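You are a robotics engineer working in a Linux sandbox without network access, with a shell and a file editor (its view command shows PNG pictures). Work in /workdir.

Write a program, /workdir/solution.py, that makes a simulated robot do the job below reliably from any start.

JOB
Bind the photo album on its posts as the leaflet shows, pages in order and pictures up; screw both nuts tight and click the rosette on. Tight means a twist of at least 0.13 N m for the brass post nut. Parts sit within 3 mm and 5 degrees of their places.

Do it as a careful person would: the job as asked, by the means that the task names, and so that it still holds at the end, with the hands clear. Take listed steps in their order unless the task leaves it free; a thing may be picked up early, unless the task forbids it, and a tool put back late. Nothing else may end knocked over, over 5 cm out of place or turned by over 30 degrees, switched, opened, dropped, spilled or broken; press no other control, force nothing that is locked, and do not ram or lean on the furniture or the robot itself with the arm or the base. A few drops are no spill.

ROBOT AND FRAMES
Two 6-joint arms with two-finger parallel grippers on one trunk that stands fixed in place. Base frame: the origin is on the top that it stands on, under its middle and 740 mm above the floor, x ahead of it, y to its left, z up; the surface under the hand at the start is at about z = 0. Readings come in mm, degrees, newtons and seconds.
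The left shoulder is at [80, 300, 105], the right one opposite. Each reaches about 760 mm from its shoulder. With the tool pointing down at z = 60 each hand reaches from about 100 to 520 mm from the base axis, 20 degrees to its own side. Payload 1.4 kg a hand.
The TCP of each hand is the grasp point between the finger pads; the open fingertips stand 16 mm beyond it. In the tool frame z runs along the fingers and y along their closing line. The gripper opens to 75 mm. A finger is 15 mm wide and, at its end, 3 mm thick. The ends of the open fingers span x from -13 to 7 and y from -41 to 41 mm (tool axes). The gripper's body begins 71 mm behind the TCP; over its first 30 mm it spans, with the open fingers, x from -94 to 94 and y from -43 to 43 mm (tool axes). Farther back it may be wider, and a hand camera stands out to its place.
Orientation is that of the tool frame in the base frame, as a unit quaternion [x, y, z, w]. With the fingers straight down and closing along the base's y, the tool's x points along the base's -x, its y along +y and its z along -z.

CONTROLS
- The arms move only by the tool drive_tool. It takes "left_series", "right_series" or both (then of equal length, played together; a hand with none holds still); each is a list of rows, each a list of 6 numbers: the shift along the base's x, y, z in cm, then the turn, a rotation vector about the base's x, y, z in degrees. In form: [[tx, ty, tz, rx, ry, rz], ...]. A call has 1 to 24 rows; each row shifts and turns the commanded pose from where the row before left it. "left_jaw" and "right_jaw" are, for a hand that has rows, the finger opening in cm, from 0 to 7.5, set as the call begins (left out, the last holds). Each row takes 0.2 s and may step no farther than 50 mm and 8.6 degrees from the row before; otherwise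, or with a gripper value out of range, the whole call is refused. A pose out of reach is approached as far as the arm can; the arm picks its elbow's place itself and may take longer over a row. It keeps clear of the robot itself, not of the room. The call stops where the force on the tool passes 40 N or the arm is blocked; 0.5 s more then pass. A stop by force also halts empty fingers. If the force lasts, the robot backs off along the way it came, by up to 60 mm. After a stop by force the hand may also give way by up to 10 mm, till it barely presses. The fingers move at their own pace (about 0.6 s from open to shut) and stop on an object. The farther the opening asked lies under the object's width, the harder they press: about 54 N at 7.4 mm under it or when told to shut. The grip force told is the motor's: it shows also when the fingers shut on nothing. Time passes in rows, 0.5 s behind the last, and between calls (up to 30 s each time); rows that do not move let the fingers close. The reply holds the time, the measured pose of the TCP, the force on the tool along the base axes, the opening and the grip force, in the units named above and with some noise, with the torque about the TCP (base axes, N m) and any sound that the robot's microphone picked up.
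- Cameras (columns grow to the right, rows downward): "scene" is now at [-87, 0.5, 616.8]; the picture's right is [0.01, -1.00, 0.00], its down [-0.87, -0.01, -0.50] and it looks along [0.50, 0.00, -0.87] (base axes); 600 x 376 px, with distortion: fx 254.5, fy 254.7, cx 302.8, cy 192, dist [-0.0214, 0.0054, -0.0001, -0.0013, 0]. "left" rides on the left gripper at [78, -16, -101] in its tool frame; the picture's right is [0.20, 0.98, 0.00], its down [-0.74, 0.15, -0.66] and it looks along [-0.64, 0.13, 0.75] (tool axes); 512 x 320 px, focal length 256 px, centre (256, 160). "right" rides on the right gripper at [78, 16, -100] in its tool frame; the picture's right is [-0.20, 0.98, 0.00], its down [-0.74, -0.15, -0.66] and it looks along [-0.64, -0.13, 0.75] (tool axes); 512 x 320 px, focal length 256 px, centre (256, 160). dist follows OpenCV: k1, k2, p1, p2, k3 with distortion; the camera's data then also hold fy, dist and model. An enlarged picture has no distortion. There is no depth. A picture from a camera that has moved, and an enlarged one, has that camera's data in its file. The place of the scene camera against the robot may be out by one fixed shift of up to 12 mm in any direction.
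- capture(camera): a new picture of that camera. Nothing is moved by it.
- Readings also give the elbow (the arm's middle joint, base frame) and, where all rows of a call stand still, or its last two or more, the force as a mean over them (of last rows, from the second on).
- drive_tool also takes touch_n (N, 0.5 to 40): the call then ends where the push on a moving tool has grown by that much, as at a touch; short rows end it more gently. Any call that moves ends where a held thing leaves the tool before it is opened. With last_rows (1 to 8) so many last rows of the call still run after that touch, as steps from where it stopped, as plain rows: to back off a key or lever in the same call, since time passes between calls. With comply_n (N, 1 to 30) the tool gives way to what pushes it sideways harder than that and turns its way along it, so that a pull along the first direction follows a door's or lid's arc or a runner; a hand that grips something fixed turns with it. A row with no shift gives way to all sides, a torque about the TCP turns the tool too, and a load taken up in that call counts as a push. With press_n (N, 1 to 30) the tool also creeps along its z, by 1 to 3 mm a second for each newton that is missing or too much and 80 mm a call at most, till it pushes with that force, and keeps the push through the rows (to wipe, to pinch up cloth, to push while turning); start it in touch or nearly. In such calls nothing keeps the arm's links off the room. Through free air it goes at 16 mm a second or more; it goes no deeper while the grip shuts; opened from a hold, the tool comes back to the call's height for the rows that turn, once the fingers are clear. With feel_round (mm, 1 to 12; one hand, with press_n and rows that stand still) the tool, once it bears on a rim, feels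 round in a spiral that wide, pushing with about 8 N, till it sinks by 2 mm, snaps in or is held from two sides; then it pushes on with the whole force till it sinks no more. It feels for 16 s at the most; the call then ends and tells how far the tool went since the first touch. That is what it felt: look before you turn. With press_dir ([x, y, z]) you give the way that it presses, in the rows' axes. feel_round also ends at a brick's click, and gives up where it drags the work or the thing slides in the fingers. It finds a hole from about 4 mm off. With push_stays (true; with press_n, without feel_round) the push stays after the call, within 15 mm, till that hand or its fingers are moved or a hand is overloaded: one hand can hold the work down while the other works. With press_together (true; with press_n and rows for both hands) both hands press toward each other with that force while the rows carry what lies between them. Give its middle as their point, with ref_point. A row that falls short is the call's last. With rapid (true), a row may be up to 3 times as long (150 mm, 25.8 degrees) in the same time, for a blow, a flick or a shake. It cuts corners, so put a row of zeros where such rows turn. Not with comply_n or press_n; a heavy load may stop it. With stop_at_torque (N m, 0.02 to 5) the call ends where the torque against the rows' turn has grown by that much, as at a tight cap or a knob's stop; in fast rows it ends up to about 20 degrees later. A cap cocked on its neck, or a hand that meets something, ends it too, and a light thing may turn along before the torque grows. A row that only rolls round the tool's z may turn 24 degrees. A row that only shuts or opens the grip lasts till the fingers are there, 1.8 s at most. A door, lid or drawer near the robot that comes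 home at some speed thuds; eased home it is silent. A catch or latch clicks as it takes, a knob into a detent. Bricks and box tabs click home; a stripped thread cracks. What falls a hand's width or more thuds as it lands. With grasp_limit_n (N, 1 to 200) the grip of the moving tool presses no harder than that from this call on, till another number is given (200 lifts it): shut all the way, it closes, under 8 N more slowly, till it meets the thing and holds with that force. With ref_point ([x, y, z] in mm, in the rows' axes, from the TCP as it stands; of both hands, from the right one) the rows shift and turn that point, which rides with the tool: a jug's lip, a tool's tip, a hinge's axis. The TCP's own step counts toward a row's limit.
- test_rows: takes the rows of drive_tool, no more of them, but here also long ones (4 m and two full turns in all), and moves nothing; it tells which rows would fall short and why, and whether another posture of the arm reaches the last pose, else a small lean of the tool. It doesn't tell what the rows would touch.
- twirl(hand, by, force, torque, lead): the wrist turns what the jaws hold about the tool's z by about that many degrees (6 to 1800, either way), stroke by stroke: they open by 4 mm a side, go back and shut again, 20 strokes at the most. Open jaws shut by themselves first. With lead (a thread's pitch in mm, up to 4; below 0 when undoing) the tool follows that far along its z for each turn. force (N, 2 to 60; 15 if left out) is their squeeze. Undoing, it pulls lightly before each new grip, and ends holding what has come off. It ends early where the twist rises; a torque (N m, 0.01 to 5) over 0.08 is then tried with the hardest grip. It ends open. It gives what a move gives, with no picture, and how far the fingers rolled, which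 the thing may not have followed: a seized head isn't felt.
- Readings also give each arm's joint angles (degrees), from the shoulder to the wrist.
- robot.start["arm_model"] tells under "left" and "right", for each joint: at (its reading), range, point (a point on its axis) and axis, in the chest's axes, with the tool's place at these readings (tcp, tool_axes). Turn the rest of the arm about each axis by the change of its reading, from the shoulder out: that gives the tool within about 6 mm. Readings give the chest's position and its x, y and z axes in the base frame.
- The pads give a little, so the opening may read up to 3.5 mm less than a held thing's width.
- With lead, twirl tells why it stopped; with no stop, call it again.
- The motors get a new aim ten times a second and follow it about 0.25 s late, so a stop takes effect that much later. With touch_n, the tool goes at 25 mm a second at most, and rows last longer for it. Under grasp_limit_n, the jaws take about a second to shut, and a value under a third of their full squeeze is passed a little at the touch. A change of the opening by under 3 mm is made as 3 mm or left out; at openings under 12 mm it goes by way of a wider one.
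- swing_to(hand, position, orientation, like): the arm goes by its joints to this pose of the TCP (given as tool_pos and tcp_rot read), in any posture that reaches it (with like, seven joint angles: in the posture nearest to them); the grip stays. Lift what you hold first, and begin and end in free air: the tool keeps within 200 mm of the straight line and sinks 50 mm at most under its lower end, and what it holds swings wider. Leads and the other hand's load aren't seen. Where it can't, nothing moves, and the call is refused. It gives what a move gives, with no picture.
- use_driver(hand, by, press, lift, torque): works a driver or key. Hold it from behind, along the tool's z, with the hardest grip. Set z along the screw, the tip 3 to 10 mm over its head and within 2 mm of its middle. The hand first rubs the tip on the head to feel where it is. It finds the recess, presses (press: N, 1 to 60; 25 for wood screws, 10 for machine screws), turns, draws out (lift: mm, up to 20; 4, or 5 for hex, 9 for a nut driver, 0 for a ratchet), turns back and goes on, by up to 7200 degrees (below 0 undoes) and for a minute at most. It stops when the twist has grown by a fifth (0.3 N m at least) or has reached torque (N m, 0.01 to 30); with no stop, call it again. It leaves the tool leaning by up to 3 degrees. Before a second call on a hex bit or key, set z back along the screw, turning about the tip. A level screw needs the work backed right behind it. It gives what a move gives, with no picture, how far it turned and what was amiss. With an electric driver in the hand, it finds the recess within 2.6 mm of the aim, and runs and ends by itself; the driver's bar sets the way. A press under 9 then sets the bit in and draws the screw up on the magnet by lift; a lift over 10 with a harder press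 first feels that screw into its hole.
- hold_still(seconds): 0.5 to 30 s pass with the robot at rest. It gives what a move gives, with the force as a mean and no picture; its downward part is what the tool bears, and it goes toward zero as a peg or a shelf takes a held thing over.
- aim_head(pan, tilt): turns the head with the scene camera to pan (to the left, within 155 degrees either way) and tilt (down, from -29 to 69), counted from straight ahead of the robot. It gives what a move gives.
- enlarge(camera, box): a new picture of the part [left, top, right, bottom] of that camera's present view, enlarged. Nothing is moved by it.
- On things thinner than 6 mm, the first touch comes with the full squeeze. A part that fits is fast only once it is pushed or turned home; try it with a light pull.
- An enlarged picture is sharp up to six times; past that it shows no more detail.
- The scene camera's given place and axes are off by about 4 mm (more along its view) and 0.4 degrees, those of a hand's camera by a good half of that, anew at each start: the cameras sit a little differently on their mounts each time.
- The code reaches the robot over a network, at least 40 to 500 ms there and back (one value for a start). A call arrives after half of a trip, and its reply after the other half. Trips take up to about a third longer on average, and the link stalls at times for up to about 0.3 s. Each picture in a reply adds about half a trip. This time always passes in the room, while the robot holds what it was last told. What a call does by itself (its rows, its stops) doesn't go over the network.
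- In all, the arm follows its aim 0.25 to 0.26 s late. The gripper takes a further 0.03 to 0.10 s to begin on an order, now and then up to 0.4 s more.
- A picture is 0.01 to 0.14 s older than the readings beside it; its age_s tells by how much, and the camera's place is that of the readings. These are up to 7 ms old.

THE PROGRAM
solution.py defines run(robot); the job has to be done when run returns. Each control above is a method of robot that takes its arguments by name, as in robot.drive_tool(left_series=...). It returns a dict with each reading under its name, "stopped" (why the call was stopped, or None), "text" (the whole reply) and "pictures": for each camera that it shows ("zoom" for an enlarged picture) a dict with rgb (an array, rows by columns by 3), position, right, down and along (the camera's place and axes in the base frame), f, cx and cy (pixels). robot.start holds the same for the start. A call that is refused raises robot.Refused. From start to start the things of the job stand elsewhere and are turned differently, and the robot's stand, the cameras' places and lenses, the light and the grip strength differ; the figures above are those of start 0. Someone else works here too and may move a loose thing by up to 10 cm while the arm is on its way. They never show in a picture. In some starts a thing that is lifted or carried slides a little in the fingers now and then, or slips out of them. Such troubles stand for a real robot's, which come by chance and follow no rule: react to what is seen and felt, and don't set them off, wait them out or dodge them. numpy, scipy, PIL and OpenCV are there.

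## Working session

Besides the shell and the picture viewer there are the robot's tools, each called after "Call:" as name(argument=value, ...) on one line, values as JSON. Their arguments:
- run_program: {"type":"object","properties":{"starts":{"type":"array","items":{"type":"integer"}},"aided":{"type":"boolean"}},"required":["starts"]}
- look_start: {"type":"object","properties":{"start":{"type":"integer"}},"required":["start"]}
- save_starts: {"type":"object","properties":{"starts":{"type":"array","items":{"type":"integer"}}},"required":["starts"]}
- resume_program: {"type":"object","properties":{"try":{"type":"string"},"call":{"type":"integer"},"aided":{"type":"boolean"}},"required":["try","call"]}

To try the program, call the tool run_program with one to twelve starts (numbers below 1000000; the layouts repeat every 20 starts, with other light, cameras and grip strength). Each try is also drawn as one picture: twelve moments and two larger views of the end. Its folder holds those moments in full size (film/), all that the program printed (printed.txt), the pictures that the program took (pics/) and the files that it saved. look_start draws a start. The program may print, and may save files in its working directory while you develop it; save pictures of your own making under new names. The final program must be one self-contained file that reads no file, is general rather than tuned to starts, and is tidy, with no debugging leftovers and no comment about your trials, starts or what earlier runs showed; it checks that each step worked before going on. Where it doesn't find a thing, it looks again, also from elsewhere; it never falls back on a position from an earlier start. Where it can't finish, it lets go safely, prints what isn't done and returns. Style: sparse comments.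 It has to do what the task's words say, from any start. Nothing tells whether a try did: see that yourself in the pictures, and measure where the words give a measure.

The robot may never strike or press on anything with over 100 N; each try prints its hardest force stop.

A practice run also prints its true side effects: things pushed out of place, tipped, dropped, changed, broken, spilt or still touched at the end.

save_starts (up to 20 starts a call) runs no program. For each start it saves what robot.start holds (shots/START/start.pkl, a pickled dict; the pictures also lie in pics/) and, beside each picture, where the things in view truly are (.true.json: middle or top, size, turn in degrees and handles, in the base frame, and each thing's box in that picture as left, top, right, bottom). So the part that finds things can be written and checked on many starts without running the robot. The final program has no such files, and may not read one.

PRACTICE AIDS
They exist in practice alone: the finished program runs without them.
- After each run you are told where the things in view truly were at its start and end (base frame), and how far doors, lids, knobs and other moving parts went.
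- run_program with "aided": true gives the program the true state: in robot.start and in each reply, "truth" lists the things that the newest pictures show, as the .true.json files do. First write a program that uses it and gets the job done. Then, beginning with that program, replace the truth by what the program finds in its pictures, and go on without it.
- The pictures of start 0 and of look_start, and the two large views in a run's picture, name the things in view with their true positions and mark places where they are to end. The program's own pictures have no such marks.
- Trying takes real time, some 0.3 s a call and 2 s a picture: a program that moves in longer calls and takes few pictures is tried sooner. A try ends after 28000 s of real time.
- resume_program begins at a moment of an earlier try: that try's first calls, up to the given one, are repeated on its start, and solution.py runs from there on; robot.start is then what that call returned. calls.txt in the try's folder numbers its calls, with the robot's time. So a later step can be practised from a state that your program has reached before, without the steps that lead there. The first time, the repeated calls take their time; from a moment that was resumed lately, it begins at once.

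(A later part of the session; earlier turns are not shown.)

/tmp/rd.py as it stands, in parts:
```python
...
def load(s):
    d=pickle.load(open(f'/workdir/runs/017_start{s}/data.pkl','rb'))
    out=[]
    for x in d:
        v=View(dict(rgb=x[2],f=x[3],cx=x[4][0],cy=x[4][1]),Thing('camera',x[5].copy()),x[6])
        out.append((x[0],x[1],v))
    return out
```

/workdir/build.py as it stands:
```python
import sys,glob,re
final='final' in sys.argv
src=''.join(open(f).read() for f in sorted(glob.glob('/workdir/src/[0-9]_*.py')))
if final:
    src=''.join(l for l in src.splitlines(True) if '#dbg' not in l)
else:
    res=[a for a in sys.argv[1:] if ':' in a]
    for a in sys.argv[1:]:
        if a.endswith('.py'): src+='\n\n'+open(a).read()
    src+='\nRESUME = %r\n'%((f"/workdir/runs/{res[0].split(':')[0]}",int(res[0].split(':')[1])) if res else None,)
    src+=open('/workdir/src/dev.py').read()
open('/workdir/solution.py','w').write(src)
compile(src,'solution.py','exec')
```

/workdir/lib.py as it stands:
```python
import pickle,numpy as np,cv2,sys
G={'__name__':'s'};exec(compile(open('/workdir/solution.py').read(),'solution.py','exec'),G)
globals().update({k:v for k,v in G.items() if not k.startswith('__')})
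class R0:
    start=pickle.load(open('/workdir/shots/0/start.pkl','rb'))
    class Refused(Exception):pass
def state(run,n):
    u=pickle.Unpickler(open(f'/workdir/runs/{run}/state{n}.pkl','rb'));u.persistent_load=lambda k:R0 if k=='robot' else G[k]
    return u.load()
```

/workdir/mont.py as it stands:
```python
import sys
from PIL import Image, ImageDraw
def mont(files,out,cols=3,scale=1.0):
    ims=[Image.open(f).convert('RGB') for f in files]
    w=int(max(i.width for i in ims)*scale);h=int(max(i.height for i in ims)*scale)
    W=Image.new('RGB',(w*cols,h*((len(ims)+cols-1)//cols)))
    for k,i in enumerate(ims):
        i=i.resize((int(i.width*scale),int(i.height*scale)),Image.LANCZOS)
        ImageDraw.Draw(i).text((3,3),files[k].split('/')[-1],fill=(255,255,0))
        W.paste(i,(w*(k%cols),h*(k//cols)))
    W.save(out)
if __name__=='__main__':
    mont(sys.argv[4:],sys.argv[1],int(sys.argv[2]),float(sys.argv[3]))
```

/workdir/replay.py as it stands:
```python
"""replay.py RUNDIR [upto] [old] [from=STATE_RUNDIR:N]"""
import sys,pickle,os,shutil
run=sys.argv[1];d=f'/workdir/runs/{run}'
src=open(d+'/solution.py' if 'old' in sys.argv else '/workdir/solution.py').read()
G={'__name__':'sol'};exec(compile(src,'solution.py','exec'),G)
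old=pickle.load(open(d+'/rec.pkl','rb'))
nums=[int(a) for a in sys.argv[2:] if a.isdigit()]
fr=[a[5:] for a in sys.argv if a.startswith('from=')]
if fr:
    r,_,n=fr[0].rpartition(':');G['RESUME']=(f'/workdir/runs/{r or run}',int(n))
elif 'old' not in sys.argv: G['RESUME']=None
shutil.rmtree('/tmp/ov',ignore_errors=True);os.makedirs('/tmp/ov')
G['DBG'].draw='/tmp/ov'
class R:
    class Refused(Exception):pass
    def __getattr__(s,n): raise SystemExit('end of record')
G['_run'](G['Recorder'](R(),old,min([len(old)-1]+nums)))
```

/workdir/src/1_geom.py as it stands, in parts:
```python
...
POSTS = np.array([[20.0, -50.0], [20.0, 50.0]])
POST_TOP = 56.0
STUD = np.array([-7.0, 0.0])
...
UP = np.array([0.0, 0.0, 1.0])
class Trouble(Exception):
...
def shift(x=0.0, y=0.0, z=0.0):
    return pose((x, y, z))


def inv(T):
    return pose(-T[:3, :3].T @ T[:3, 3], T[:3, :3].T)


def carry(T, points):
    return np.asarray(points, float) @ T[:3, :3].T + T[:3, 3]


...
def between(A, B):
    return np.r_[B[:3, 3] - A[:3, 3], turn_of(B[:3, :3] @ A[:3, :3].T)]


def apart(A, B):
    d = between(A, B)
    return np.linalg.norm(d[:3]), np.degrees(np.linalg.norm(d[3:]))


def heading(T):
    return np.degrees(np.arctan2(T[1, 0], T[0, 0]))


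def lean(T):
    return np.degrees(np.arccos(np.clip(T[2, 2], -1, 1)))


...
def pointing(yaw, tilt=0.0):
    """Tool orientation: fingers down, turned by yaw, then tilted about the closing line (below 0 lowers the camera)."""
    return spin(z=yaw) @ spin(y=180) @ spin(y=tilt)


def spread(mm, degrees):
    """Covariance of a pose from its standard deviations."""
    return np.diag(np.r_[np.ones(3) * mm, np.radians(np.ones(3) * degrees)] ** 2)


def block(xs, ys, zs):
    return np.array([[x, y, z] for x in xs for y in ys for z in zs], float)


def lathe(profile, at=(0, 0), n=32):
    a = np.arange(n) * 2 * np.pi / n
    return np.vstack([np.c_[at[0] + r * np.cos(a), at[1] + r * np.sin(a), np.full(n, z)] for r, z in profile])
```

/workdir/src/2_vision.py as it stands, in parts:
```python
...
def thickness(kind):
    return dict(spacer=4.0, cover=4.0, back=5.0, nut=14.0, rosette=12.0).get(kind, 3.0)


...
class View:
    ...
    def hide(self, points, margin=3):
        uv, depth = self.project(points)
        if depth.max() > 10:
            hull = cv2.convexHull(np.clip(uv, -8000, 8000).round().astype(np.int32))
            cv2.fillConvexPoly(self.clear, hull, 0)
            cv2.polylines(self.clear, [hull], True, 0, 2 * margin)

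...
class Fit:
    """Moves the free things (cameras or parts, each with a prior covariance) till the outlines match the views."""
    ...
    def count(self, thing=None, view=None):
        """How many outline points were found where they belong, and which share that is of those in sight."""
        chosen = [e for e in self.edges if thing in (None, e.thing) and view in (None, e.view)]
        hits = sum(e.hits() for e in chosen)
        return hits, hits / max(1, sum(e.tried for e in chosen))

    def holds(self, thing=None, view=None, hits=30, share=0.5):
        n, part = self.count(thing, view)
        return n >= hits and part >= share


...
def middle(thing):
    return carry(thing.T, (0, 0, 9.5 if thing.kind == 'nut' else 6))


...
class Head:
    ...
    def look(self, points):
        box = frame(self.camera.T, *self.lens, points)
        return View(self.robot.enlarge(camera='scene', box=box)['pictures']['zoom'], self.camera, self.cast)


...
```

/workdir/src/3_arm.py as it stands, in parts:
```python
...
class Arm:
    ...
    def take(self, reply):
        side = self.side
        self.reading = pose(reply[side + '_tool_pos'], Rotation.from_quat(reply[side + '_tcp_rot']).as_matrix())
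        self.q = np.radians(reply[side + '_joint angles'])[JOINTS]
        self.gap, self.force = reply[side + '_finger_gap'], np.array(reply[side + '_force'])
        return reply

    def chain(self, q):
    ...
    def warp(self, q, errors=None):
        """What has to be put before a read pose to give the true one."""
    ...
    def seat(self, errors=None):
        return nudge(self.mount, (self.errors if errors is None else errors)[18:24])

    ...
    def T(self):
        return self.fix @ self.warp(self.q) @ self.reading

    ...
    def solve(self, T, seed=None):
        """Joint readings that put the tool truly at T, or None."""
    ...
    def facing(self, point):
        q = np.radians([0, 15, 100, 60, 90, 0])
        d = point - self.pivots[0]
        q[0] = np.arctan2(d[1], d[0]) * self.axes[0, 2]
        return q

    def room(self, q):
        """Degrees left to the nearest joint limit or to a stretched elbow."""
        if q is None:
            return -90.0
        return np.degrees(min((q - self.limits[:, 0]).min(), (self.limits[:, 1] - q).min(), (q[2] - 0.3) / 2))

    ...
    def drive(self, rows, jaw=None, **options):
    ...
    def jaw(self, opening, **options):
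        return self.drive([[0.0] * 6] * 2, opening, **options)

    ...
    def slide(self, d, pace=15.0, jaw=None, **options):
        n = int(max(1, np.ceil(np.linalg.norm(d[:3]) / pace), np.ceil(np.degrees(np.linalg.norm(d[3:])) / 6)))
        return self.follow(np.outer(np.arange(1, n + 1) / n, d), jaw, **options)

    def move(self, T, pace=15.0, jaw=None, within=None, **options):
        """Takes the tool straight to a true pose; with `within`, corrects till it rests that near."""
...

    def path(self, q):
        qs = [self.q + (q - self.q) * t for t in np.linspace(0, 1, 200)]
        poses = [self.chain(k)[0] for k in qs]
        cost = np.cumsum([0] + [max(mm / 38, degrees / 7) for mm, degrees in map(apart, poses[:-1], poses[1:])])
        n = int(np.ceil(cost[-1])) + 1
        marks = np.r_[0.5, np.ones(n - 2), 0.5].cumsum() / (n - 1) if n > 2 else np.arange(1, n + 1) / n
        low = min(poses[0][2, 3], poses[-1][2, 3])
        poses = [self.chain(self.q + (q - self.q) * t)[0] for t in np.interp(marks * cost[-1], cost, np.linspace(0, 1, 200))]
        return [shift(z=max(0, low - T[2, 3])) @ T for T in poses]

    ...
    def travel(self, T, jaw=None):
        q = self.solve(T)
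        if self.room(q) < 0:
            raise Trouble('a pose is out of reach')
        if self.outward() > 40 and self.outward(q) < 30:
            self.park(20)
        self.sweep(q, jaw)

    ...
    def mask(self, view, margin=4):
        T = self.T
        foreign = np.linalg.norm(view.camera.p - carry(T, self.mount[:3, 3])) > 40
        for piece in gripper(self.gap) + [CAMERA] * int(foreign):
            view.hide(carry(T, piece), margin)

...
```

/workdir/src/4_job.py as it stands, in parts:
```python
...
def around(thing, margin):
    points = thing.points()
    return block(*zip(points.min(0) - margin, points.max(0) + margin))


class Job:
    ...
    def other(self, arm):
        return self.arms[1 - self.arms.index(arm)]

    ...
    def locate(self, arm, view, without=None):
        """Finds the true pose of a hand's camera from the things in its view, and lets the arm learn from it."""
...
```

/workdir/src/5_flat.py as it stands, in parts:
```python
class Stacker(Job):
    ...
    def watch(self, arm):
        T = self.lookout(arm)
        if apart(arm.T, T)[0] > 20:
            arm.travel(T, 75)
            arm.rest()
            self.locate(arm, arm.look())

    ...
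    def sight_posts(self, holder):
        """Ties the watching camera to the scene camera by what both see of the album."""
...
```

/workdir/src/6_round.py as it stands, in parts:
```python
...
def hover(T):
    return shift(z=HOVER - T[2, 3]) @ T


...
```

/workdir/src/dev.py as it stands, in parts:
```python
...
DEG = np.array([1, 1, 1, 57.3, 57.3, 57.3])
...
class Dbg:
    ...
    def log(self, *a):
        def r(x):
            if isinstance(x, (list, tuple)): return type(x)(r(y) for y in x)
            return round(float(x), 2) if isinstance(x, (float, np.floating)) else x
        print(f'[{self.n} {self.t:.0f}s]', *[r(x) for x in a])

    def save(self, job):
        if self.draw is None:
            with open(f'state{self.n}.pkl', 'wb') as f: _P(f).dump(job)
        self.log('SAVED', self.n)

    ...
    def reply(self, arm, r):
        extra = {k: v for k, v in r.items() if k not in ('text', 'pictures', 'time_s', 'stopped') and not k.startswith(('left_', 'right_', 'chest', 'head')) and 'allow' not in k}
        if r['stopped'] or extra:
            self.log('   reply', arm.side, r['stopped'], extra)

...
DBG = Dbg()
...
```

View /tmp/m.png

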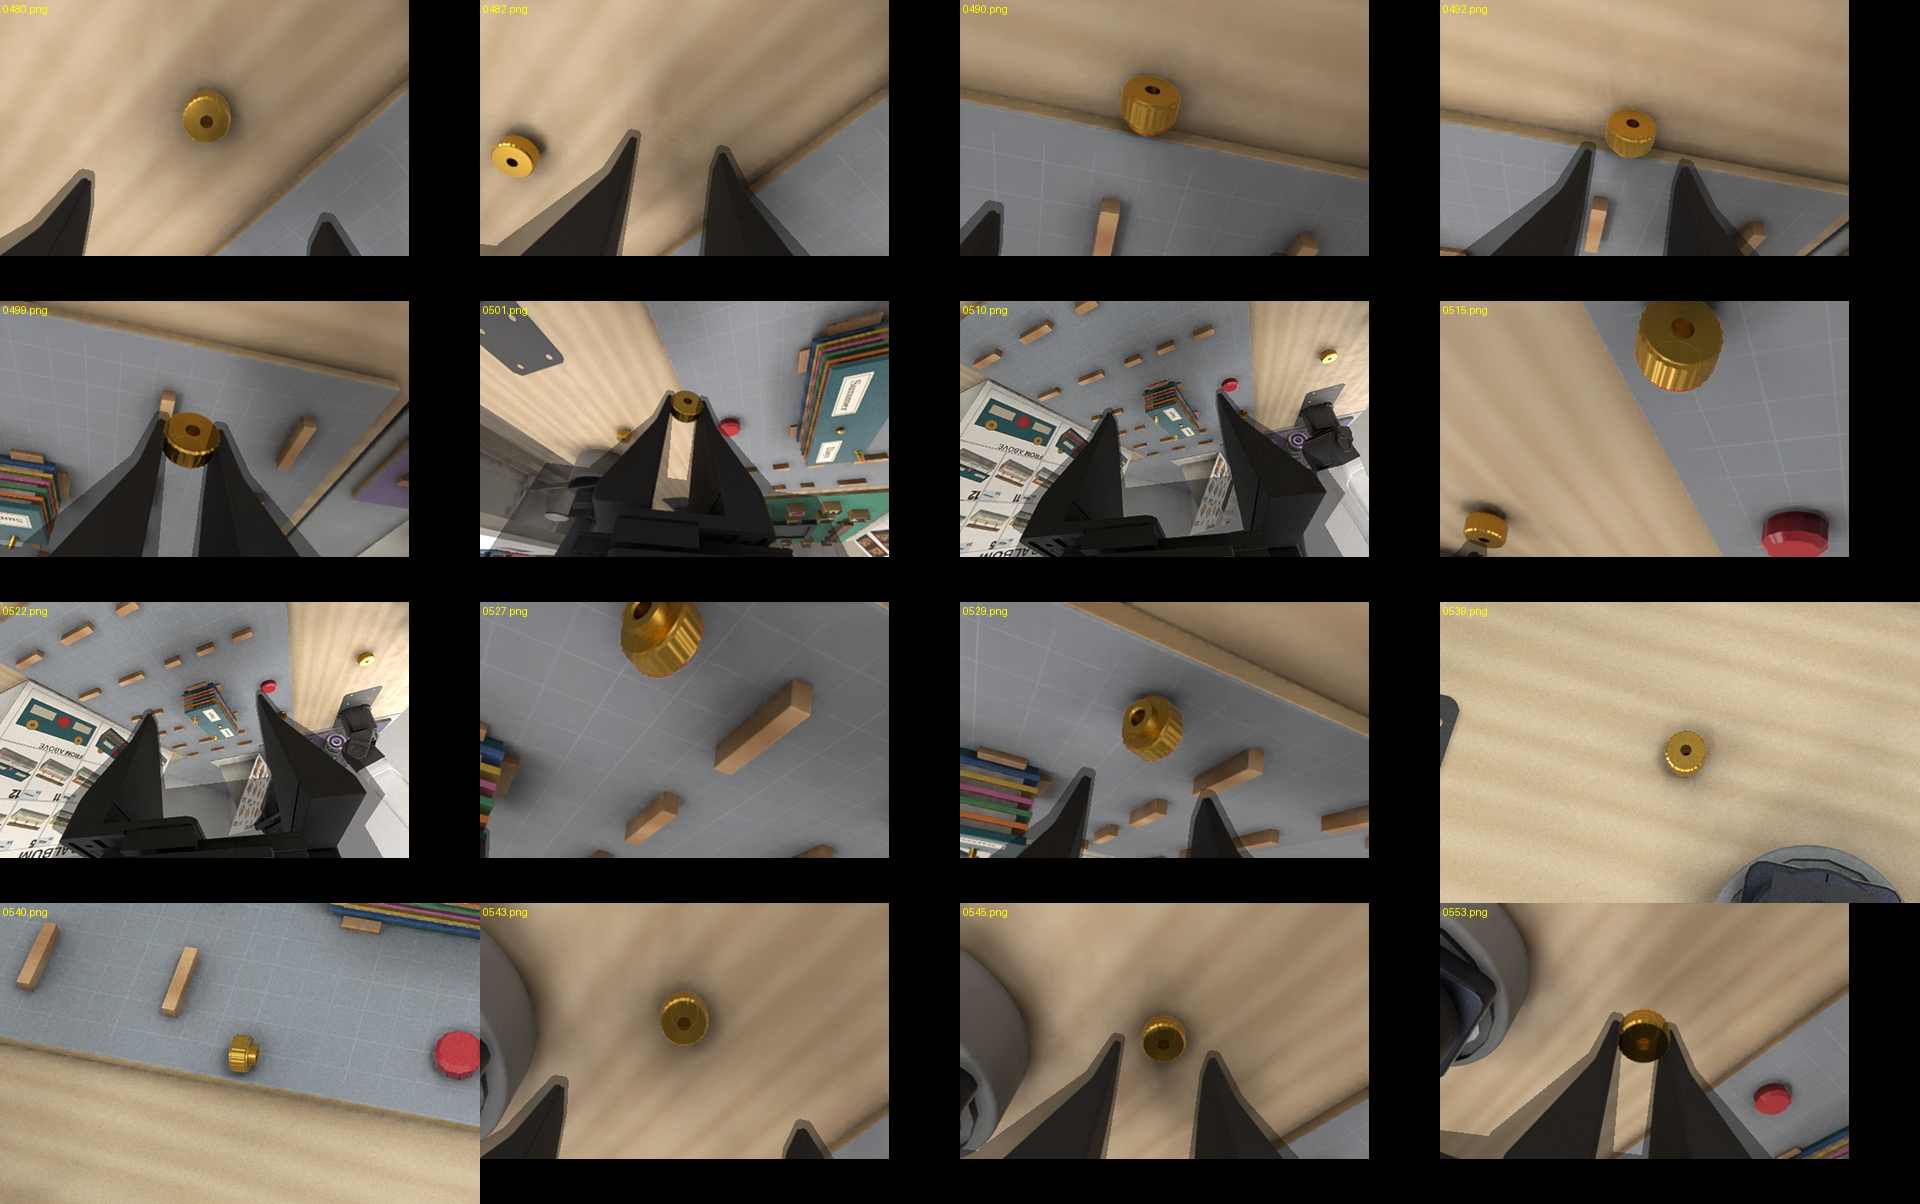

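```bash
cd /workdir; cat > src/7_fit.py <<'E'


class Binder(Handler):
    """Screws the nuts down and clicks the rosette on."""

    def target(self, k):
        """The top of post 0 or 1, or of the stud."""
        if k < 2:
            return carry(self.posts.T, (*POSTS[k], POST_TOP))
        return carry(self.stack[-1].T, (*STUD, thickness('cover') + 6))

    def over(self, point, yaw, height):
        """The upright tool pose that has the held part's underside that high over a point."""
        R = pointing(yaw)
        return shift(*(point + height * UP - carry(R, self.hold[:3, 3]))) @ R

    def track_round(self, arm, thing, k):
        """Measures the held part against the album with both hands' cameras."""
        thing.T = arm.T @ self.hold
        cover, point = self.stack[-1], self.target(k)
        own = arm.look(np.vstack([around(thing, 10), around(cover, 3)]))
        fit = Fit([own], [cover], {own.camera: spread(2, 0.3)}, (4, 2, 1, 1))
        DBG.log('   own', between(arm.T @ arm.seat(), own.camera.T) * DEG, fit.count())  #dbg
        if not fit.holds(hits=60, share=0.4):
            return False
        arm.fix = own.camera.T @ inv(arm.T @ arm.seat()) @ arm.fix
        thing.T = arm.T @ self.hold
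        side = self.other(arm).look(np.vstack([around(thing, 12), point]), 6)
        side.camera = self.eye
        arm.mask(side)
        side.hide(point + lathe([(3, 0), (3, -12)], n=8), 1)
        fit = Fit([own, side], [thing], {thing: spread(2, 2)}, (4, 2, 1, 1))
        DBG.log('   track', between(arm.T @ self.hold, thing.T) * DEG, fit.count(thing, own), fit.count(thing, side), 'in hand', carry(inv(arm.T), middle(thing)), 'miss', thing.p - point, 'lean', lean(thing.T), arm.force)  #dbg
        self.hold = inv(arm.T) @ thing.T
        return all(fit.holds(thing, view, 8, 0.25) for view in (own, side))

    def line_up(self, arm, thing, k, yaw):
        arm.travel(hover(shift(y=150 * arm.sign) @ self.over(self.target(k), yaw, 0)))
        self.watch(self.other(arm))
        if not self.sight_posts(arm):
            raise Trouble('the posts are not in sight')
        arm.travel(hover(self.over(self.target(k), yaw, 0)))
        for i in range(10):
            if not self.track_round(arm, thing, k):
                raise Trouble('the held part is not seen')
            miss = thing.p - self.target(k)
            if np.linalg.norm(miss[:2]) < 0.7 + 0.05 * i and miss[2] < 4:
                return
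            arm.slide(between(arm.T, self.over(self.target(k), yaw, 2.5)) * [0.8, 0.8, 1, 1, 1, 0], pace=4)
        raise Trouble('not lined up')
E
cat > /tmp/e7.py <<'E'
def show(tag,r,arm):
    arm.take(r)
    DBG.log(tag,r['stopped'],{k: v for k, v in r.items() if k not in ('text', 'pictures', 'time_s', 'stopped','truth') and not k.startswith(('left_', 'right_', 'chest', 'head'))},arm.T[:3,3],heading(arm.T),arm.gap,arm.force,r['left_torque'])
def run(robot):
    job = DBG.load(robot)
    job.__class__ = Binder
    arm=job.arms[0];nut=job.nut
    job.line_up(arm,nut,0,0)
    DBG.save(job)
    for i in range(3):
        show('down',arm.slide(np.r_[0,0,-3,0,0,0],pace=2),arm)
        job.track_round(arm,nut,0)
    DBG.save(job)
    for i in range(2):
        show('twirl',robot.twirl(hand='left',by=360,lead=1,torque=0.16),arm)
        job.hold=job.hold
        v=job.arms[1].look(job.target(0)+block(*[(-25,25)]*3),6);v.camera=job.eye
        nut.T=shift(*job.target(0))@shift(z=-4)
        arm.mask(v)
        f=Fit([v],[nut],{nut:spread((1,1,4),2)},(5,2,1));DBG.log('nut',nut.p-job.target(0),f.count())
    DBG.save(job)
E
python3 build.py 019_start0:553 /tmp/e7.py
```

```text
(no output)
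```

Call:
resume_program(try="019_start0", call=553)

```text
start 0: the program ran to its end; ended at 635 s after 6 calls; force stops 0; side effects: album nut1 is still touched; picture: runs/020_start0/film.png
truly, at the start (base frame, mm): blue album page middle [341.0, 282.0, 23.0], turned -90.0 degrees; brown spacer strip middle [255.0, -108.0, 21.0], turned -90.0 degrees; yellow album page middle [515.0, -108.0, 23.0], turned -90.0 degrees; brown spacer strip middle [305.0, -108.0, 21.0], turned -90.0 degrees; pink album page middle [515.0, 282.0, 23.0], turned -90.0 degrees; brown spacer strip middle [355.0, -108.0, 21.0], turned -90.0 degrees; green album page middle [254.0, 282.0, 23.0], turned -90.0 degrees; brown spacer strip middle [455.0, 87.0, 21.0], turned -90.0 degrees; orange album page middle [428.0, -108.0, 23.0], turned -90.0 degrees; brown spacer strip middle [505.0, 87.0, 21.0], turned -90.0 degrees; teal front cover middle [428.0, 282.0, 24.0], turned -90.0 degrees; brass post nut middle [187.0, 244.0, 10.0], turned -90.0 degrees; brass post nut middle [143.0, 143.0, 7.0], turned 139.0 degrees; red rosette stud middle [239.0, 66.0, 15.0], turned -153.0 degrees; letter e block middle [418.0, -282.0, 21.0], turned -93.0 degrees; heart block middle [344.0, -282.0, 21.0], turned -89.0 degrees
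truly, at the end (base frame, mm): blue album page middle [350.0, 88.0, 17.0], turned -90.0 degrees; yellow album page middle [351.0, 88.0, 24.0], turned -90.0 degrees; brown spacer strip middle [370.0, 87.0, 26.0], turned -90.0 degrees; pink album page middle [350.0, 87.0, 31.0], turned -90.0 degrees; brown spacer strip middle [370.0, 87.0, 33.0], turned -90.0 degrees; green album page middle [350.0, 88.0, 38.0], turned -90.0 degrees; brown spacer strip middle [371.0, 87.0, 40.0], turned -90.0 degrees; orange album page middle [351.0, 87.0, 45.0], turned -90.0 degrees; brown spacer strip middle [371.0, 87.0, 47.0], turned -90.0 degrees; teal front cover middle [351.0, 87.0, 54.0], turned -90.0 degrees; brass post nut middle [213.0, 184.0, 20.0], turned -176.0 degrees; brass post nut middle [369.0, 185.0, 89.0], turned -170.0 degrees; red rosette stud middle [239.0, 66.0, 15.0], turned -153.0 degrees; teal back cover middle [350.0, 87.0, 37.0], turned -90.0 degrees; grey project board middle [380.0, 87.0, 10.0], turned -90.0 degrees; letter k block middle [270.0, -282.0, 21.0], turned -85.0 degrees
^^^^^^^^^^^^^^^^^^^^
  File "solution.py", line 805, in travel
    raise Trouble('a pose is out of reach')
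<run_path>.Trouble: a pose is out of reach
 real 10s
```

```bash
cd /workdir; cut -c1-190 runs/020_start0/log.txt | head -5; python3 - <<'E'
from lib import *
j=state('019_start0',553);j.__class__=Binder
a=j.arms[0]
print(np.degrees(a.errors[:6]))
for k in (0,1):
  p=j.target(k);print(p)
  for z in (73,87,98):
    print(z,[(y,round(a.room(a.solve(shift(p[0],p[1],z)@pointing(y))))) for y in range(-165,90,15)])
p=j.target(0)
for y in range(-165,90,15):
    q=a.solve(shift(p[0],p[1],87)@pointing(y))
    if q is not None: print(y,np.degrees(q))
E
```

```text
[557 633s] locate right 0 (82, 0.73)
[557 633s] locate right 4 (83, 0.73)
[559 633s] posts [360.27  91.26   9.  ] 0.16 [(28, 0.97), (36, 1.0)] top [-0.04  0.4  41.39 -0.24 -0.6   0.05] [(311, 0.88), (241, 0.64)]
Traceback (most recent call last):
  File "solution.py", line 1651, in run
[ 0.14  0.02 -0.2  -2.76  0.73 -0.38]
[380.15  41.49  65.  ]
73 [(-165, -2), (-150, 14), (-135, 13), (-120, 11), (-105, 9), (-90, 7), (-75, 5), (-60, 4), (-45, 3), (-30, 3), (-15, 4), (0, 5), (15, 7), (30, 9), (45, 11), (60, 13), (75, 10)]
87 [(-165, -2), (-150, 11), (-135, 9), (-120, 8), (-105, 5), (-90, 3), (-75, 1), (-60, 0), (-45, -1), (-30, -1), (-15, 0), (0, 2), (15, 4), (30, 6), (45, 8), (60, 10), (75, 10)]
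98 [(-165, -2), (-150, 9), (-135, 7), (-120, 5), (-105, 3), (-90, 1), (-75, -2), (-60, -3), (-45, -4), (-30, -4), (-15, -3), (0, -1), (15, 1), (30, 3), (45, 5), (60, 7), (75, 9)]
[379.89 141.49  65.  ]
73 [(-165, -14), (-150, 2), (-135, 18), (-120, 18), (-105, 17), (-90, 16), (-75, 15), (-60, 14), (-45, 13), (-30, 13), (-15, 13), (0, 14), (15, 15), (30, 16), (45, 17), (60, 18), (75, 19)]
87 [(-165, -14), (-150, 2), (-135, 16), (-120, 15), (-105, 14), (-90, 13), (-75, 12), (-60, 11), (-45, 10), (-30, 10), (-15, 10), (0, 11), (15, 11), (30, 12), (45, 14), (60, 15), (75, 16)]
98 [(-165, -14), (-150, 2), (-135, 14), (-120, 13), (-105, 12), (-90, 11), (-75, 9), (-60, 8), (-45, 8), (-30, 8), (-15, 8), (0, 8), (15, 9), (30, 10), (45, 11), (60, 12), (75, 13)]
-165 [  44.67   26.28   81.19   75.48   88.99 -119.8 ]
-150 [  45.38   29.07   77.03   76.85   89.   -104.1 ]
-135 [ 45.6   32.2   72.23  78.52  89.   -88.88]
-120 [ 45.36  35.49  67.01  80.45  89.   -74.12]
-105 [ 44.71  38.78  61.63  82.54  88.99 -59.76]
-90 [ 43.73  41.89  56.42  84.65  88.98 -45.74]
-75 [ 42.49  44.58  51.8   86.59  88.97 -31.99]
-60 [ 41.06  46.59  48.28  88.11  88.96 -18.42]
-45 [39.52 47.64 46.44 88.91 88.94 -4.95]
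-30 [37.95 47.53 46.64 88.82 88.93  8.48]
-15 [36.43 46.31 48.85 87.86 88.92 21.96]
0 [35.03 44.16 52.62 86.24 88.91 35.56]
15 [33.82 41.39 57.39 84.24 88.9  49.35]
30 [32.9  38.25 62.66 82.12 88.89 63.43]
45 [32.32 34.95 68.04 80.05 88.89 77.85]
60 [32.16 31.68 73.19 78.17 88.89 92.69]
75 [ 32.46  28.6   77.89  76.55  88.89 108.  ]
```

```bash
cd /workdir; sed -i 's/job.line_up(arm,nut,0,0)/job.line_up(arm,nut,0,-105)/' /tmp/e7.py; python3 build.py 019_start0:553 /tmp/e7.py
```

```text
(no output)
```

Call:
resume_program(try="019_start0", call=553)

```text
start 0: the program ran to its end; ended at 723 s after 43 calls; force stops 0; side effects: album nut1 is still touched; picture: runs/021_start0/film.png
truly, at the start (base frame, mm): blue album page middle [341.0, 282.0, 23.0], turned -90.0 degrees; brown spacer strip middle [255.0, -108.0, 21.0], turned -90.0 degrees; yellow album page middle [515.0, -108.0, 23.0], turned -90.0 degrees; brown spacer strip middle [305.0, -108.0, 21.0], turned -90.0 degrees; pink album page middle [515.0, 282.0, 23.0], turned -90.0 degrees; brown spacer strip middle [355.0, -108.0, 21.0], turned -90.0 degrees; green album page middle [254.0, 282.0, 23.0], turned -90.0 degrees; brown spacer strip middle [455.0, 87.0, 21.0], turned -90.0 degrees; orange album page middle [428.0, -108.0, 23.0], turned -90.0 degrees; brown spacer strip middle [505.0, 87.0, 21.0], turned -90.0 degrees; teal front cover middle [428.0, 282.0, 24.0], turned -90.0 degrees; brass post nut middle [187.0, 244.0, 10.0], turned -90.0 degrees; brass post nut middle [143.0, 143.0, 7.0], turned 139.0 degrees; red rosette stud middle [239.0, 66.0, 15.0], turned -153.0 degrees; letter e block middle [418.0, -282.0, 21.0], turned -93.0 degrees; heart block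 middle [344.0, -282.0, 21.0], turned -89.0 degrees
truly, at the end (base frame, mm): blue album page middle [349.0, 87.0, 17.0], turned -91.0 degrees; yellow album page middle [351.0, 87.0, 24.0], turned -91.0 degrees; pink album page middle [350.0, 86.0, 31.0], turned -91.0 degrees; brown spacer strip middle [370.0, 86.0, 33.0], turned -91.0 degrees; green album page middle [350.0, 87.0, 38.0], turned -91.0 degrees; brown spacer strip middle [371.0, 86.0, 40.0], turned -91.0 degrees; orange album page middle [351.0, 86.0, 45.0], turned -91.0 degrees; brown spacer strip middle [371.0, 86.0, 47.0], turned -91.0 degrees; teal front cover middle [351.0, 86.0, 54.0], turned -91.0 degrees; brass post nut middle [213.0, 184.0, 20.0], turned -176.0 degrees; brass post nut middle [370.0, 36.0, 65.0], turned 2.0 degrees; red rosette stud middle [239.0, 66.0, 15.0], turned -153.0 degrees; teal back cover middle [350.0, 86.0, 37.0], turned -91.0 degrees; grey project board middle [380.0, 87.0, 10.0], turned -90.0 degrees; letter k block middle [270.0, -282.0, 21.0], turned -85.0 degrees; heart block middle [344.0, -282.0, 21.0], turned -89.0 degrees
': 57.0, 'strokes': 4} [377.93  37.11  79.88] 16.45 19.7 [1.  0.6 0.2] [-0.09, 0.01, 0.01]
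[596 722s] nut [ 0.  0. -4.] (0, 0.0)
[596 722s] SAVED 596
 real 273s
```

```bash
cd /workdir; cut -c1-330 runs/021_start0/log.txt; python3 replay.py 021_start0 old from=019_start0:553 >/dev/null; python3 mont.py /tmp/m.png 3 0.55 $(ls /tmp/ov/*.png | tail -9)
```

```text
[557 633s] locate right 0 (77, 0.69)
[557 633s] locate right 4 (78, 0.7)
[559 633s] posts [360.2   91.21   9.  ] 0.16 [(28, 0.97), (36, 1.0)] top [ 0.    0.48 41.41 -0.24 -0.6   0.05] [(311, 0.87), (238, 0.63)]
[561 636s]    own [-0.99 -1.18  1.02 -0.06  0.08 -0.15] (152, 0.62)
[562 636s]    track [ 0.01  1.03  1.43 -0.29  0.08 -0.03] (25, 0.39) (36, 0.49) in hand [1.34 0.56 9.09] miss [ 0.58  0.57 14.61] lean 0.71 [-5.   4.2 -2.7]
[564 639s]    own [0.54 0.98 0.24 0.05 0.04 0.11] (149, 0.62)
[565 639s]    track [ 0.13  0.05  0.05  0.07  0.01 -0.03] (27, 0.42) (38, 0.53) in hand [1.41 0.67 9.04] miss [0.08 2.53 3.94] lean 0.15 [0.2 0.1 0.3]
[567 642s]    own [-0.31 -0.2  -0.39  0.01 -0.04 -0.03] (143, 0.61)
[568 642s]    track [ 0.4   0.24  0.53  0.09 -0.88 -0.05] (28, 0.46) (28, 0.49) in hand [1.7  0.86 8.51] miss [0.01 1.62 0.19] lean 1.05 [ 3.2 -2.9  2. ]
[570 644s]    own [0.2  0.09 0.28 0.02 0.02 0.06] (147, 0.61)
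[571 644s]    track [-0.5  -0.31 -0.72  0.33  0.19  0.  ] (23, 0.38) (29, 0.44) in hand [1.23 0.5  9.23] miss [ 0.48 -1.98  3.36] lean 1.05 [-2.9  3.  -1. ]
[573 646s]    own [-0.14 -0.43 -0.02  0.    0.02 -0.07] (149, 0.62)
[574 646s]    track [ 0.    0.01  0.    0.21  0.13 -0.04] (23, 0.37) (29, 0.48) in hand [1.21 0.53 9.22] miss [-0.34 -1.16  2.21] lean 0.81 [ 1.1 -1.1  0.8]
[576 648s]    own [-0.45 -0.32 -0.56  0.01  0.04 -0.07] (148, 0.62)
[577 648s]    track [ 0.08 -0.    0.    0.18  0.06 -0.01] (25, 0.4) (29, 0.51) in hand [1.2  0.63 9.22] miss [-1.64  0.3   0.58] lean 0.91 [-0.7  0.2 -0.6]
[579 651s]    own [-0.1  -0.94  0.09 -0.04  0.05 -0.08] (151, 0.62)
[580 651s]    track [-0.13  0.06  0.06  0.06  0.23 -0.08] (23, 0.37) (31, 0.48) in hand [1.22 0.53 9.16] miss [-0.35 -1.01  3.17] lean 0.69 [-1.3  1.6 -1. ]
[582 653s]    own [ 0.21  0.1   0.01  0.03  0.01 -0.01] (151, 0.63)
[583 653s]    track [ 0.08 -0.03 -0.05  0.   -0.13  0.04] (24, 0.39) (29, 0.44) in hand [1.21 0.59 9.21] miss [-0.51 -0.79  2.83] lean 0.8 [ 1.8 -2.1  0.3]
[583 653s] SAVED 583
[584 655s] down None {"left joints allow a turn about the tool's z of": [50.0, -180.0]} [379.58  39.19  82.79] 74.58 19.5 [ 2.  -1.2  0.9] [0.0, 0.01, 0.01]
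[585 655s]    own [-0.46  0.28  0.22  0.01  0.07  0.  ] (146, 0.63)
[586 655s]    track [0.01 0.07 0.07 0.07 0.08 0.04] (27, 0.44) (28, 0.48) in hand [1.27 0.6  9.14] miss [-1.48  0.4  -0.45] lean 0.92 [ 2.  -1.2  0.9]
[587 658s] down None {"left joints allow a turn about the tool's z of": [50.0, -180.0]} [378.9   38.68  80.84] 74.43 19.5 [ 0.6 -1.4  0.5] [0.0, 0.02, -0.01]
[588 658s]    own [ 0.52  0.33 -0.07  0.02 -0.07  0.04] (143, 0.62)
[589 658s]    track [-0.02  0.01  0.06  0.09  0.09  0.  ] (25, 0.41) (28, 0.5) in hand [1.26 0.6  9.08] miss [-0.97 -0.   -2.77] lean 0.96 [ 0.6 -1.4  0.5]
[590 660s] down None {"left joints allow a turn about the tool's z of": [50.0, -180.0]} [380.3   39.38  77.83] 74.63 19.5 [ 1. -1.  0.] [0.02, -0.02, 0.02]
[591 660s]    own [ 0.05 -0.02 -0.09  0.04 -0.01  0.26] (137, 0.59)
[592 660s]    track [-0.13  0.19  0.23 -0.09  0.1  -0.08] (23, 0.38) (26, 0.47) in hand [1.43 0.44 8.85] miss [-0.13  0.23 -5.77] lean 0.89 [ 1. -1.  0.]
[592 660s] SAVED 592
[593 687s] twirl the arm has no room for the strokes {'fingers rolled': 33.0, 'strokes': 4} [379.08  37.56  80.34] 16.92 19.9 [ 2.5 -1.7  1.1] [0.01, 0.03, 0.01]
[594 687s] nut [ 0.  0. -4.] (0, 0.0)
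[595 722s] twirl the arm has no room for the strokes {'fingers rolled': 57.0, 'strokes': 4} [377.93  37.11  79.88] 16.45 19.7 [1.  0.6 0.2] [-0.09, 0.01, 0.01]
[596 722s] nut [ 0.  0. -4.] (0, 0.0)
[596 722s] SAVED 596
```

View /tmp/m.png

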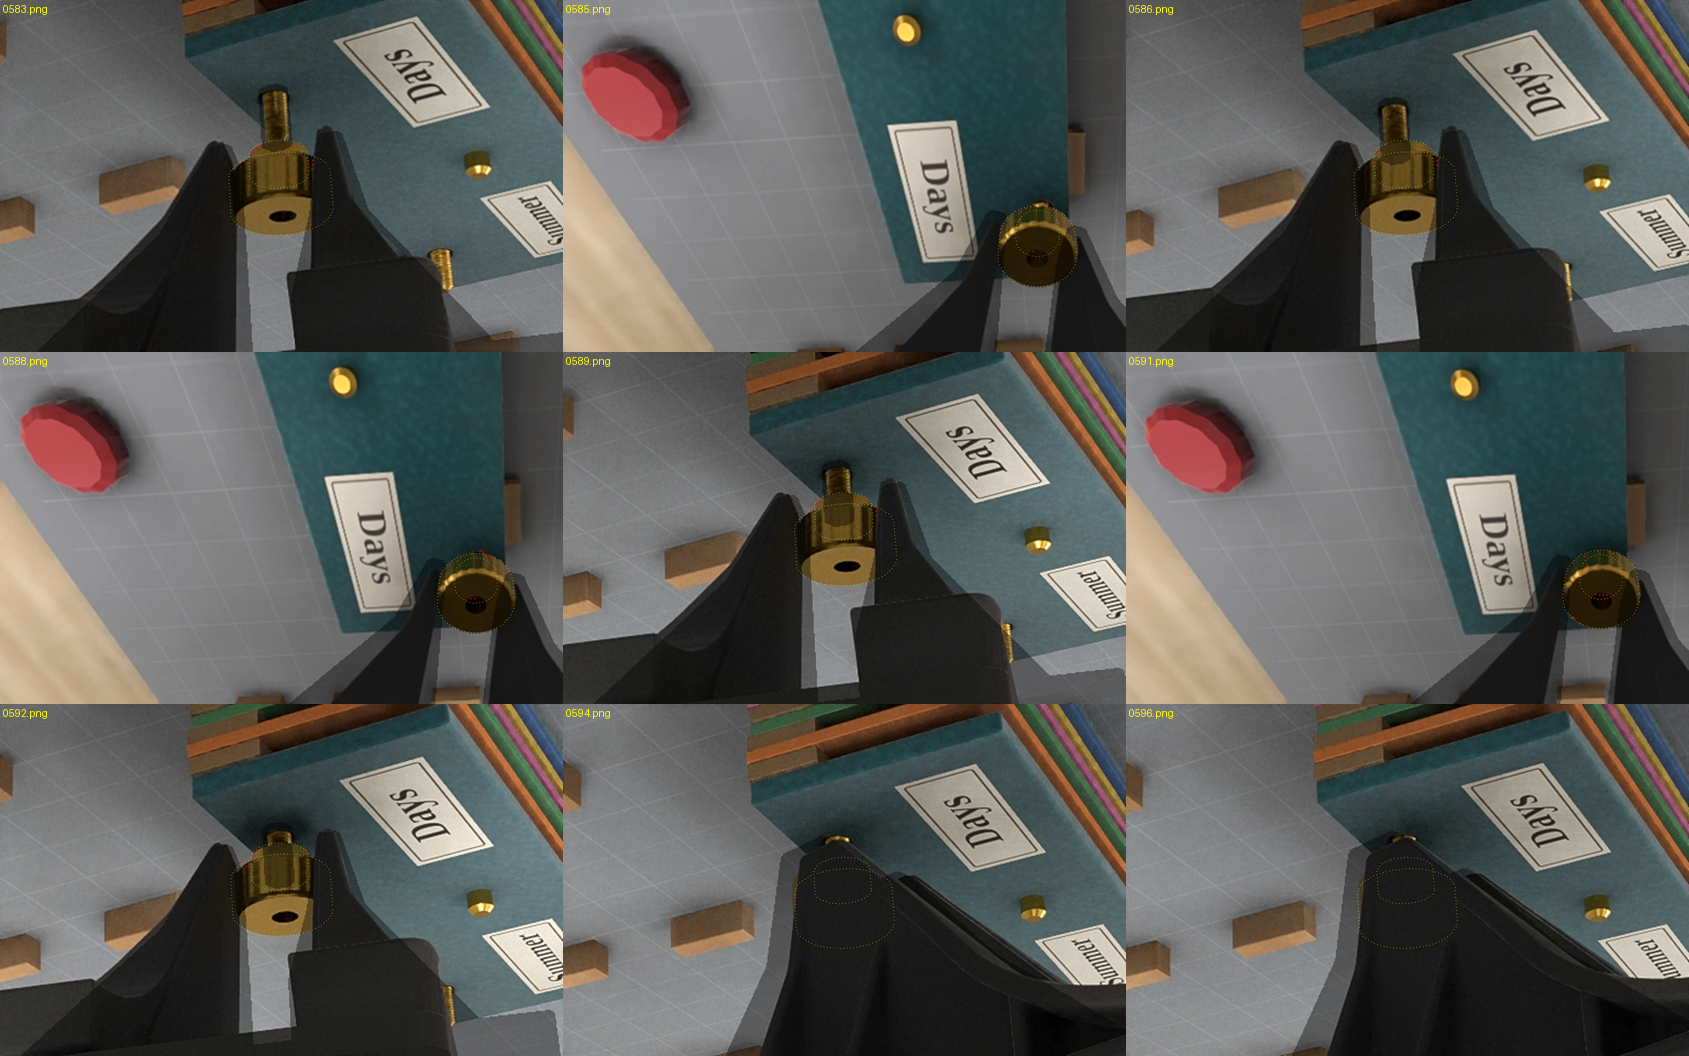

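```bash
cd /workdir; python3 - <<'E'
p='src/3_arm.py';s=open(p).read()
s=s.replace('''    def path(self, q):''','''    def trace(self, poses, jaw=None, catch_up=True, **options):
        """Takes the tool through true poses; without `catch_up` only by their steps, as suits a hand that is held."""
        q, readings = self.q, []
        for T in poses:
            q = self.solve(inv(self.fix) @ T, q)
            if q is None:
                raise Trouble('a pose is out of reach')
            readings.append(inv(self.warp(q)) @ inv(self.fix) @ T)
        rows = np.array(self.rows(readings))
        return self.drive((rows[1:] + catch_up * rows[0] / len(rows[1:])).tolist(), jaw, **options)

    def path(self, q):''')
s=s.replace("""        self.gap, self.force = reply[side + '_finger_gap'], np.array(reply[side + '_force'])
""","""        self.gap, self.force = reply[side + '_finger_gap'], np.array(reply[side + '_force'])
        self.twist = reply[side + '_torque'][2]
""")
open(p,'w').write(s)
p='src/dev.py';s=open(p).read()
s=s.replace("not in ('text', 'pictures', 'time_s', 'stopped')","not in ('text', 'pictures', 'time_s', 'stopped', 'truth')")
open(p,'w').write(s)
E
cat >> src/7_fit.py <<'E'

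    def at_post(self, k, yaw, drop=0.0):
        """The tool pose that has the pads on a nut on post k."""
        return shift(*self.target(k) + (8.5 - drop) * UP) @ pointing(yaw) @ shift(x=2)

    def stroke_range(self, arm, k):
        """The longest range of yaws through which an arm can turn round a post."""
        best, run = [], []
        for yaw in np.degrees(arm.facing(self.target(k))[0] * arm.axes[0, 2]) + np.arange(-100, 101, 4):
            run = run + [yaw] if arm.room(arm.solve(self.at_post(k, yaw))) > 1.5 else []
            best = max(best, run, key=len)
        return (best[0], best[-1]) if best else (0, 0)

    def arc(self, k, start, end, drops=(0, 0), step=7.5):
        n = int(np.ceil(abs(end - start) / step)) + 1
        return [self.at_post(k, *at) for at in np.linspace((start, drops[0]), (end, drops[1]), n)]
E
cat > /tmp/e7.py <<'E'
def show(tag,r,arm):
    DBG.log(tag,r['stopped'],arm.T[:3,3],(heading(arm.T))%360-180,arm.gap,r['left_grip_force'],arm.force,r['left_torque'])
def run(robot):
    job = DBG.load(robot)
    job.__class__ = Binder
    arm=job.arms[0];nut=job.nut;k=0
    lo,hi=job.stroke_range(arm,0);DBG.log('range',lo,hi)
    show('down',arm.slide(np.r_[0,0,-3,0,0,0],pace=2),arm)
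    yaw=lambda:heading(arm.T)%360-180
    def height():
        v=job.arms[1].look(job.target(0)+block(*[(-25,25)]*3),6);v.camera=job.eye
        nut.T=shift(*job.target(0))@shift(z=-8)
        arm.mask(v)
        f=Fit([v],[nut],{nut:spread((.3,.3,4),.2)},(5,2,1));DBG.log('nut',nut.p-job.target(0),f.count())
    show('first',arm.trace(job.arc(k,yaw(),lo,(0,1)),catch_up=False),arm)
    for i in range(16):
        show('open',arm.jaw(33),arm)
        show('back',arm.trace(job.arc(k,yaw(),hi)),arm)
        if i==0: job.locate(arm,arm.look())
        if apart(arm.T,job.at_post(k,hi))[0]>1: show('fix',arm.move(job.at_post(k,hi),within=1),arm)
        show('shut',arm.jaw(0,grasp_limit_n=10),arm)
        r=arm.trace(job.arc(k,yaw(),lo,(0,1.5)),catch_up=False,stop_at_torque=0.1);show('TURN',r,arm)
        height()
        if r['stopped']: break
    DBG.save(job)
E
python3 build.py 021_start0:592 /tmp/e7.py
```

```text
(no output)
```

Call:
resume_program(try="021_start0", call=592)

```text
start 0: the program ran to its end; ended at 736 s after 32 calls; force stops 0; side effects: album front is still touched; album nut1 is still touched; picture: runs/022_start0/film.png
truly, at the start (base frame, mm): blue album page middle [341.0, 282.0, 23.0], turned -90.0 degrees; brown spacer strip middle [255.0, -108.0, 21.0], turned -90.0 degrees; yellow album page middle [515.0, -108.0, 23.0], turned -90.0 degrees; brown spacer strip middle [305.0, -108.0, 21.0], turned -90.0 degrees; pink album page middle [515.0, 282.0, 23.0], turned -90.0 degrees; brown spacer strip middle [355.0, -108.0, 21.0], turned -90.0 degrees; green album page middle [254.0, 282.0, 23.0], turned -90.0 degrees; brown spacer strip middle [455.0, 87.0, 21.0], turned -90.0 degrees; orange album page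 middle [428.0, -108.0, 23.0], turned -90.0 degrees; brown spacer strip middle [505.0, 87.0, 21.0], turned -90.0 degrees; teal front cover middle [428.0, 282.0, 24.0], turned -90.0 degrees; brass post nut middle [187.0, 244.0, 10.0], turned -90.0 degrees; brass post nut middle [143.0, 143.0, 7.0], turned 139.0 degrees; red rosette stud middle [239.0, 66.0, 15.0], turned -153.0 degrees; letter e block middle [418.0, -282.0, 21.0], turned -93.0 degrees; heart block middle [344.0, -282.0, 21.0], turned -89.0 degrees
truly, at the end (base frame, mm): blue album page middle [350.0, 87.0, 18.0], turned -90.0 degrees; brown spacer strip middle [371.0, 87.0, 19.0], turned -90.0 degrees; yellow album page middle [351.0, 87.0, 25.0], turned -90.0 degrees; brown spacer strip middle [371.0, 86.0, 26.0], turned -90.0 degrees; pink album page middle [351.0, 87.0, 32.0], turned -90.0 degrees; brown spacer strip middle [371.0, 86.0, 33.0], turned -90.0 degrees; green album page middle [351.0, 87.0, 39.0], turned -90.0 degrees; brown spacer strip middle [372.0, 87.0, 40.0], turned -91.0 degrees; orange album page middle [352.0, 87.0, 46.0], turned -91.0 degrees; brown spacer strip middle [372.0, 87.0, 47.0], turned -91.0 degrees; teal front cover middle [352.0, 88.0, 54.0], turned -91.0 degrees; brass post nut middle [213.0, 184.0, 20.0], turned -176.0 degrees; brass post nut middle [372.0, 36.0, 64.0], turned -145.0 degrees; red rosette stud middle [239.0, 66.0, 15.0], turned -153.0 degrees; teal back cover middle [351.0, 87.0, 38.0], turned -90.0 degrees; grey project board middle [380.0, 87.0, 10.0], turned -90.0 degrees
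d one [385.6   45.32  73.89] -113.97 20.4 13.8 [-3.8  3.9 -1.9] [0.0, -0.03, 0.01]
[624 736s] nut [ 0.35 -0.15 -6.66] (18, 0.21)
[624 736s] SAVED 624
 real 479s
```

```bash
cd /workdir; cut -c1-230 runs/022_start0/log.txt
```

```text
[592 0s] range -138.93 61.07
[593 663s] down None [381.15  39.6   76.65] -105.1 19.5 32.5 [ 3.6 -4.2  6.2] [0.01, 0.13, 0.05]
[594 664s] first None [380.84  39.92  76.21] -138.73 19.5 31.4 [-1.   0.4  4.8] [-0.12, -0.02, 0.01]
[595 666s] open None [380.74  39.69  75.59] -138.73 33.5 0.1 [-0.9  0.9  0.9] [0.02, 0.02, 0.05]
[597 673s] back None [380.66  40.46  71.79] 60.35 33.5 0.1 [0.  0.6 2. ] [0.02, -0.01, -0.07]
[598 673s] locate left 0 (108, 0.59)
[598 673s] cam left miss [-0.22  1.84  2.47  0.31  0.01  0.19] sd [0.93 0.76 0.66]
[599 674s] fix None [379.01  38.96  73.93] 60.86 33.5 0.1 [-3.1  3.5 -0.2] [0.02, -0.04, -0.04]
[600 677s] shut None [378.23  37.16  74.4 ] 61.2 20.2 13.6 [-2.6  3.3 -0.1] [-0.07, 0.0, 0.01]
[602 685s] TURN None [383.77  42.9   73.49] -138.34 20.2 13.2 [ 3.3 -2.   5.3] [0.05, 0.04, 0.08]
[603 685s] nut [ 0.12 -0.05 -9.85] (11, 0.31)
[604 687s] open None [385.27  40.61  73.68] -138.48 33.0 0.1 [-0.6  2.4  1.6] [0.03, -0.06, 0.04]
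[606 694s] back None [386.23  43.21  74.01] 60.73 33.0 0.2 [1.5 2.2 3.8] [0.07, -0.08, -0.06]
[610 699s] fix None [376.57  38.81  72.89] 61.25 33.2 0.3 [-2.2 -1.9  2.7] [0.01, 0.02, 0.05]
[611 701s] shut None [379.04  39.21  72.92] 61.21 20.6 9.0 [-1.7 -1.   2.5] [-0.02, 0.03, 0.04]
[613 712s] TURN None [385.67  46.28  73.  ] -138.17 20.2 6.8 [ 2.3 -3.9  7.1] [0.03, 0.1, 0.1]
[614 712s] nut [ 0.15 -0.06 -8.79] (10, 0.24)
[615 714s] open None [388.24  43.64  73.43] -139.15 33.0 0.0 [ 2.8 -3.4  7.2] [-0.02, 0.08, 0.04]
[617 721s] back None [374.84  42.74  72.96] 60.46 33.0 0.1 [ 3.4 -1.3  4.8] [-0.01, -0.01, -0.07]
[621 726s] fix None [380.25  39.2   73.52] 61.22 33.2 0.3 [-4.4  2.2  2. ] [0.13, 0.04, 0.0]
[622 728s] shut None [380.15  38.21  73.38] 61.21 20.4 13.9 [-3.7  2.8  0.8] [-0.01, -0.02, 0.01]
[623 736s]    reply left stopped in row 24 (left hand): the torque grew by the amount asked; the commanded pose is now the measured one {'stopped in row 24 (left hand)': 'the torque grew by the amount asked; the commanded pose is 
[623 736s] TURN stopped in row 24 (left hand): the torque grew by the amount asked; the commanded pose is now the measured one [385.6   45.32  73.89] -113.97 20.4 13.8 [-3.8  3.9 -1.9] [0.0, -0.03, 0.01]
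[624 736s] nut [ 0.35 -0.15 -6.66] (18, 0.21)
[624 736s] SAVED 624
```

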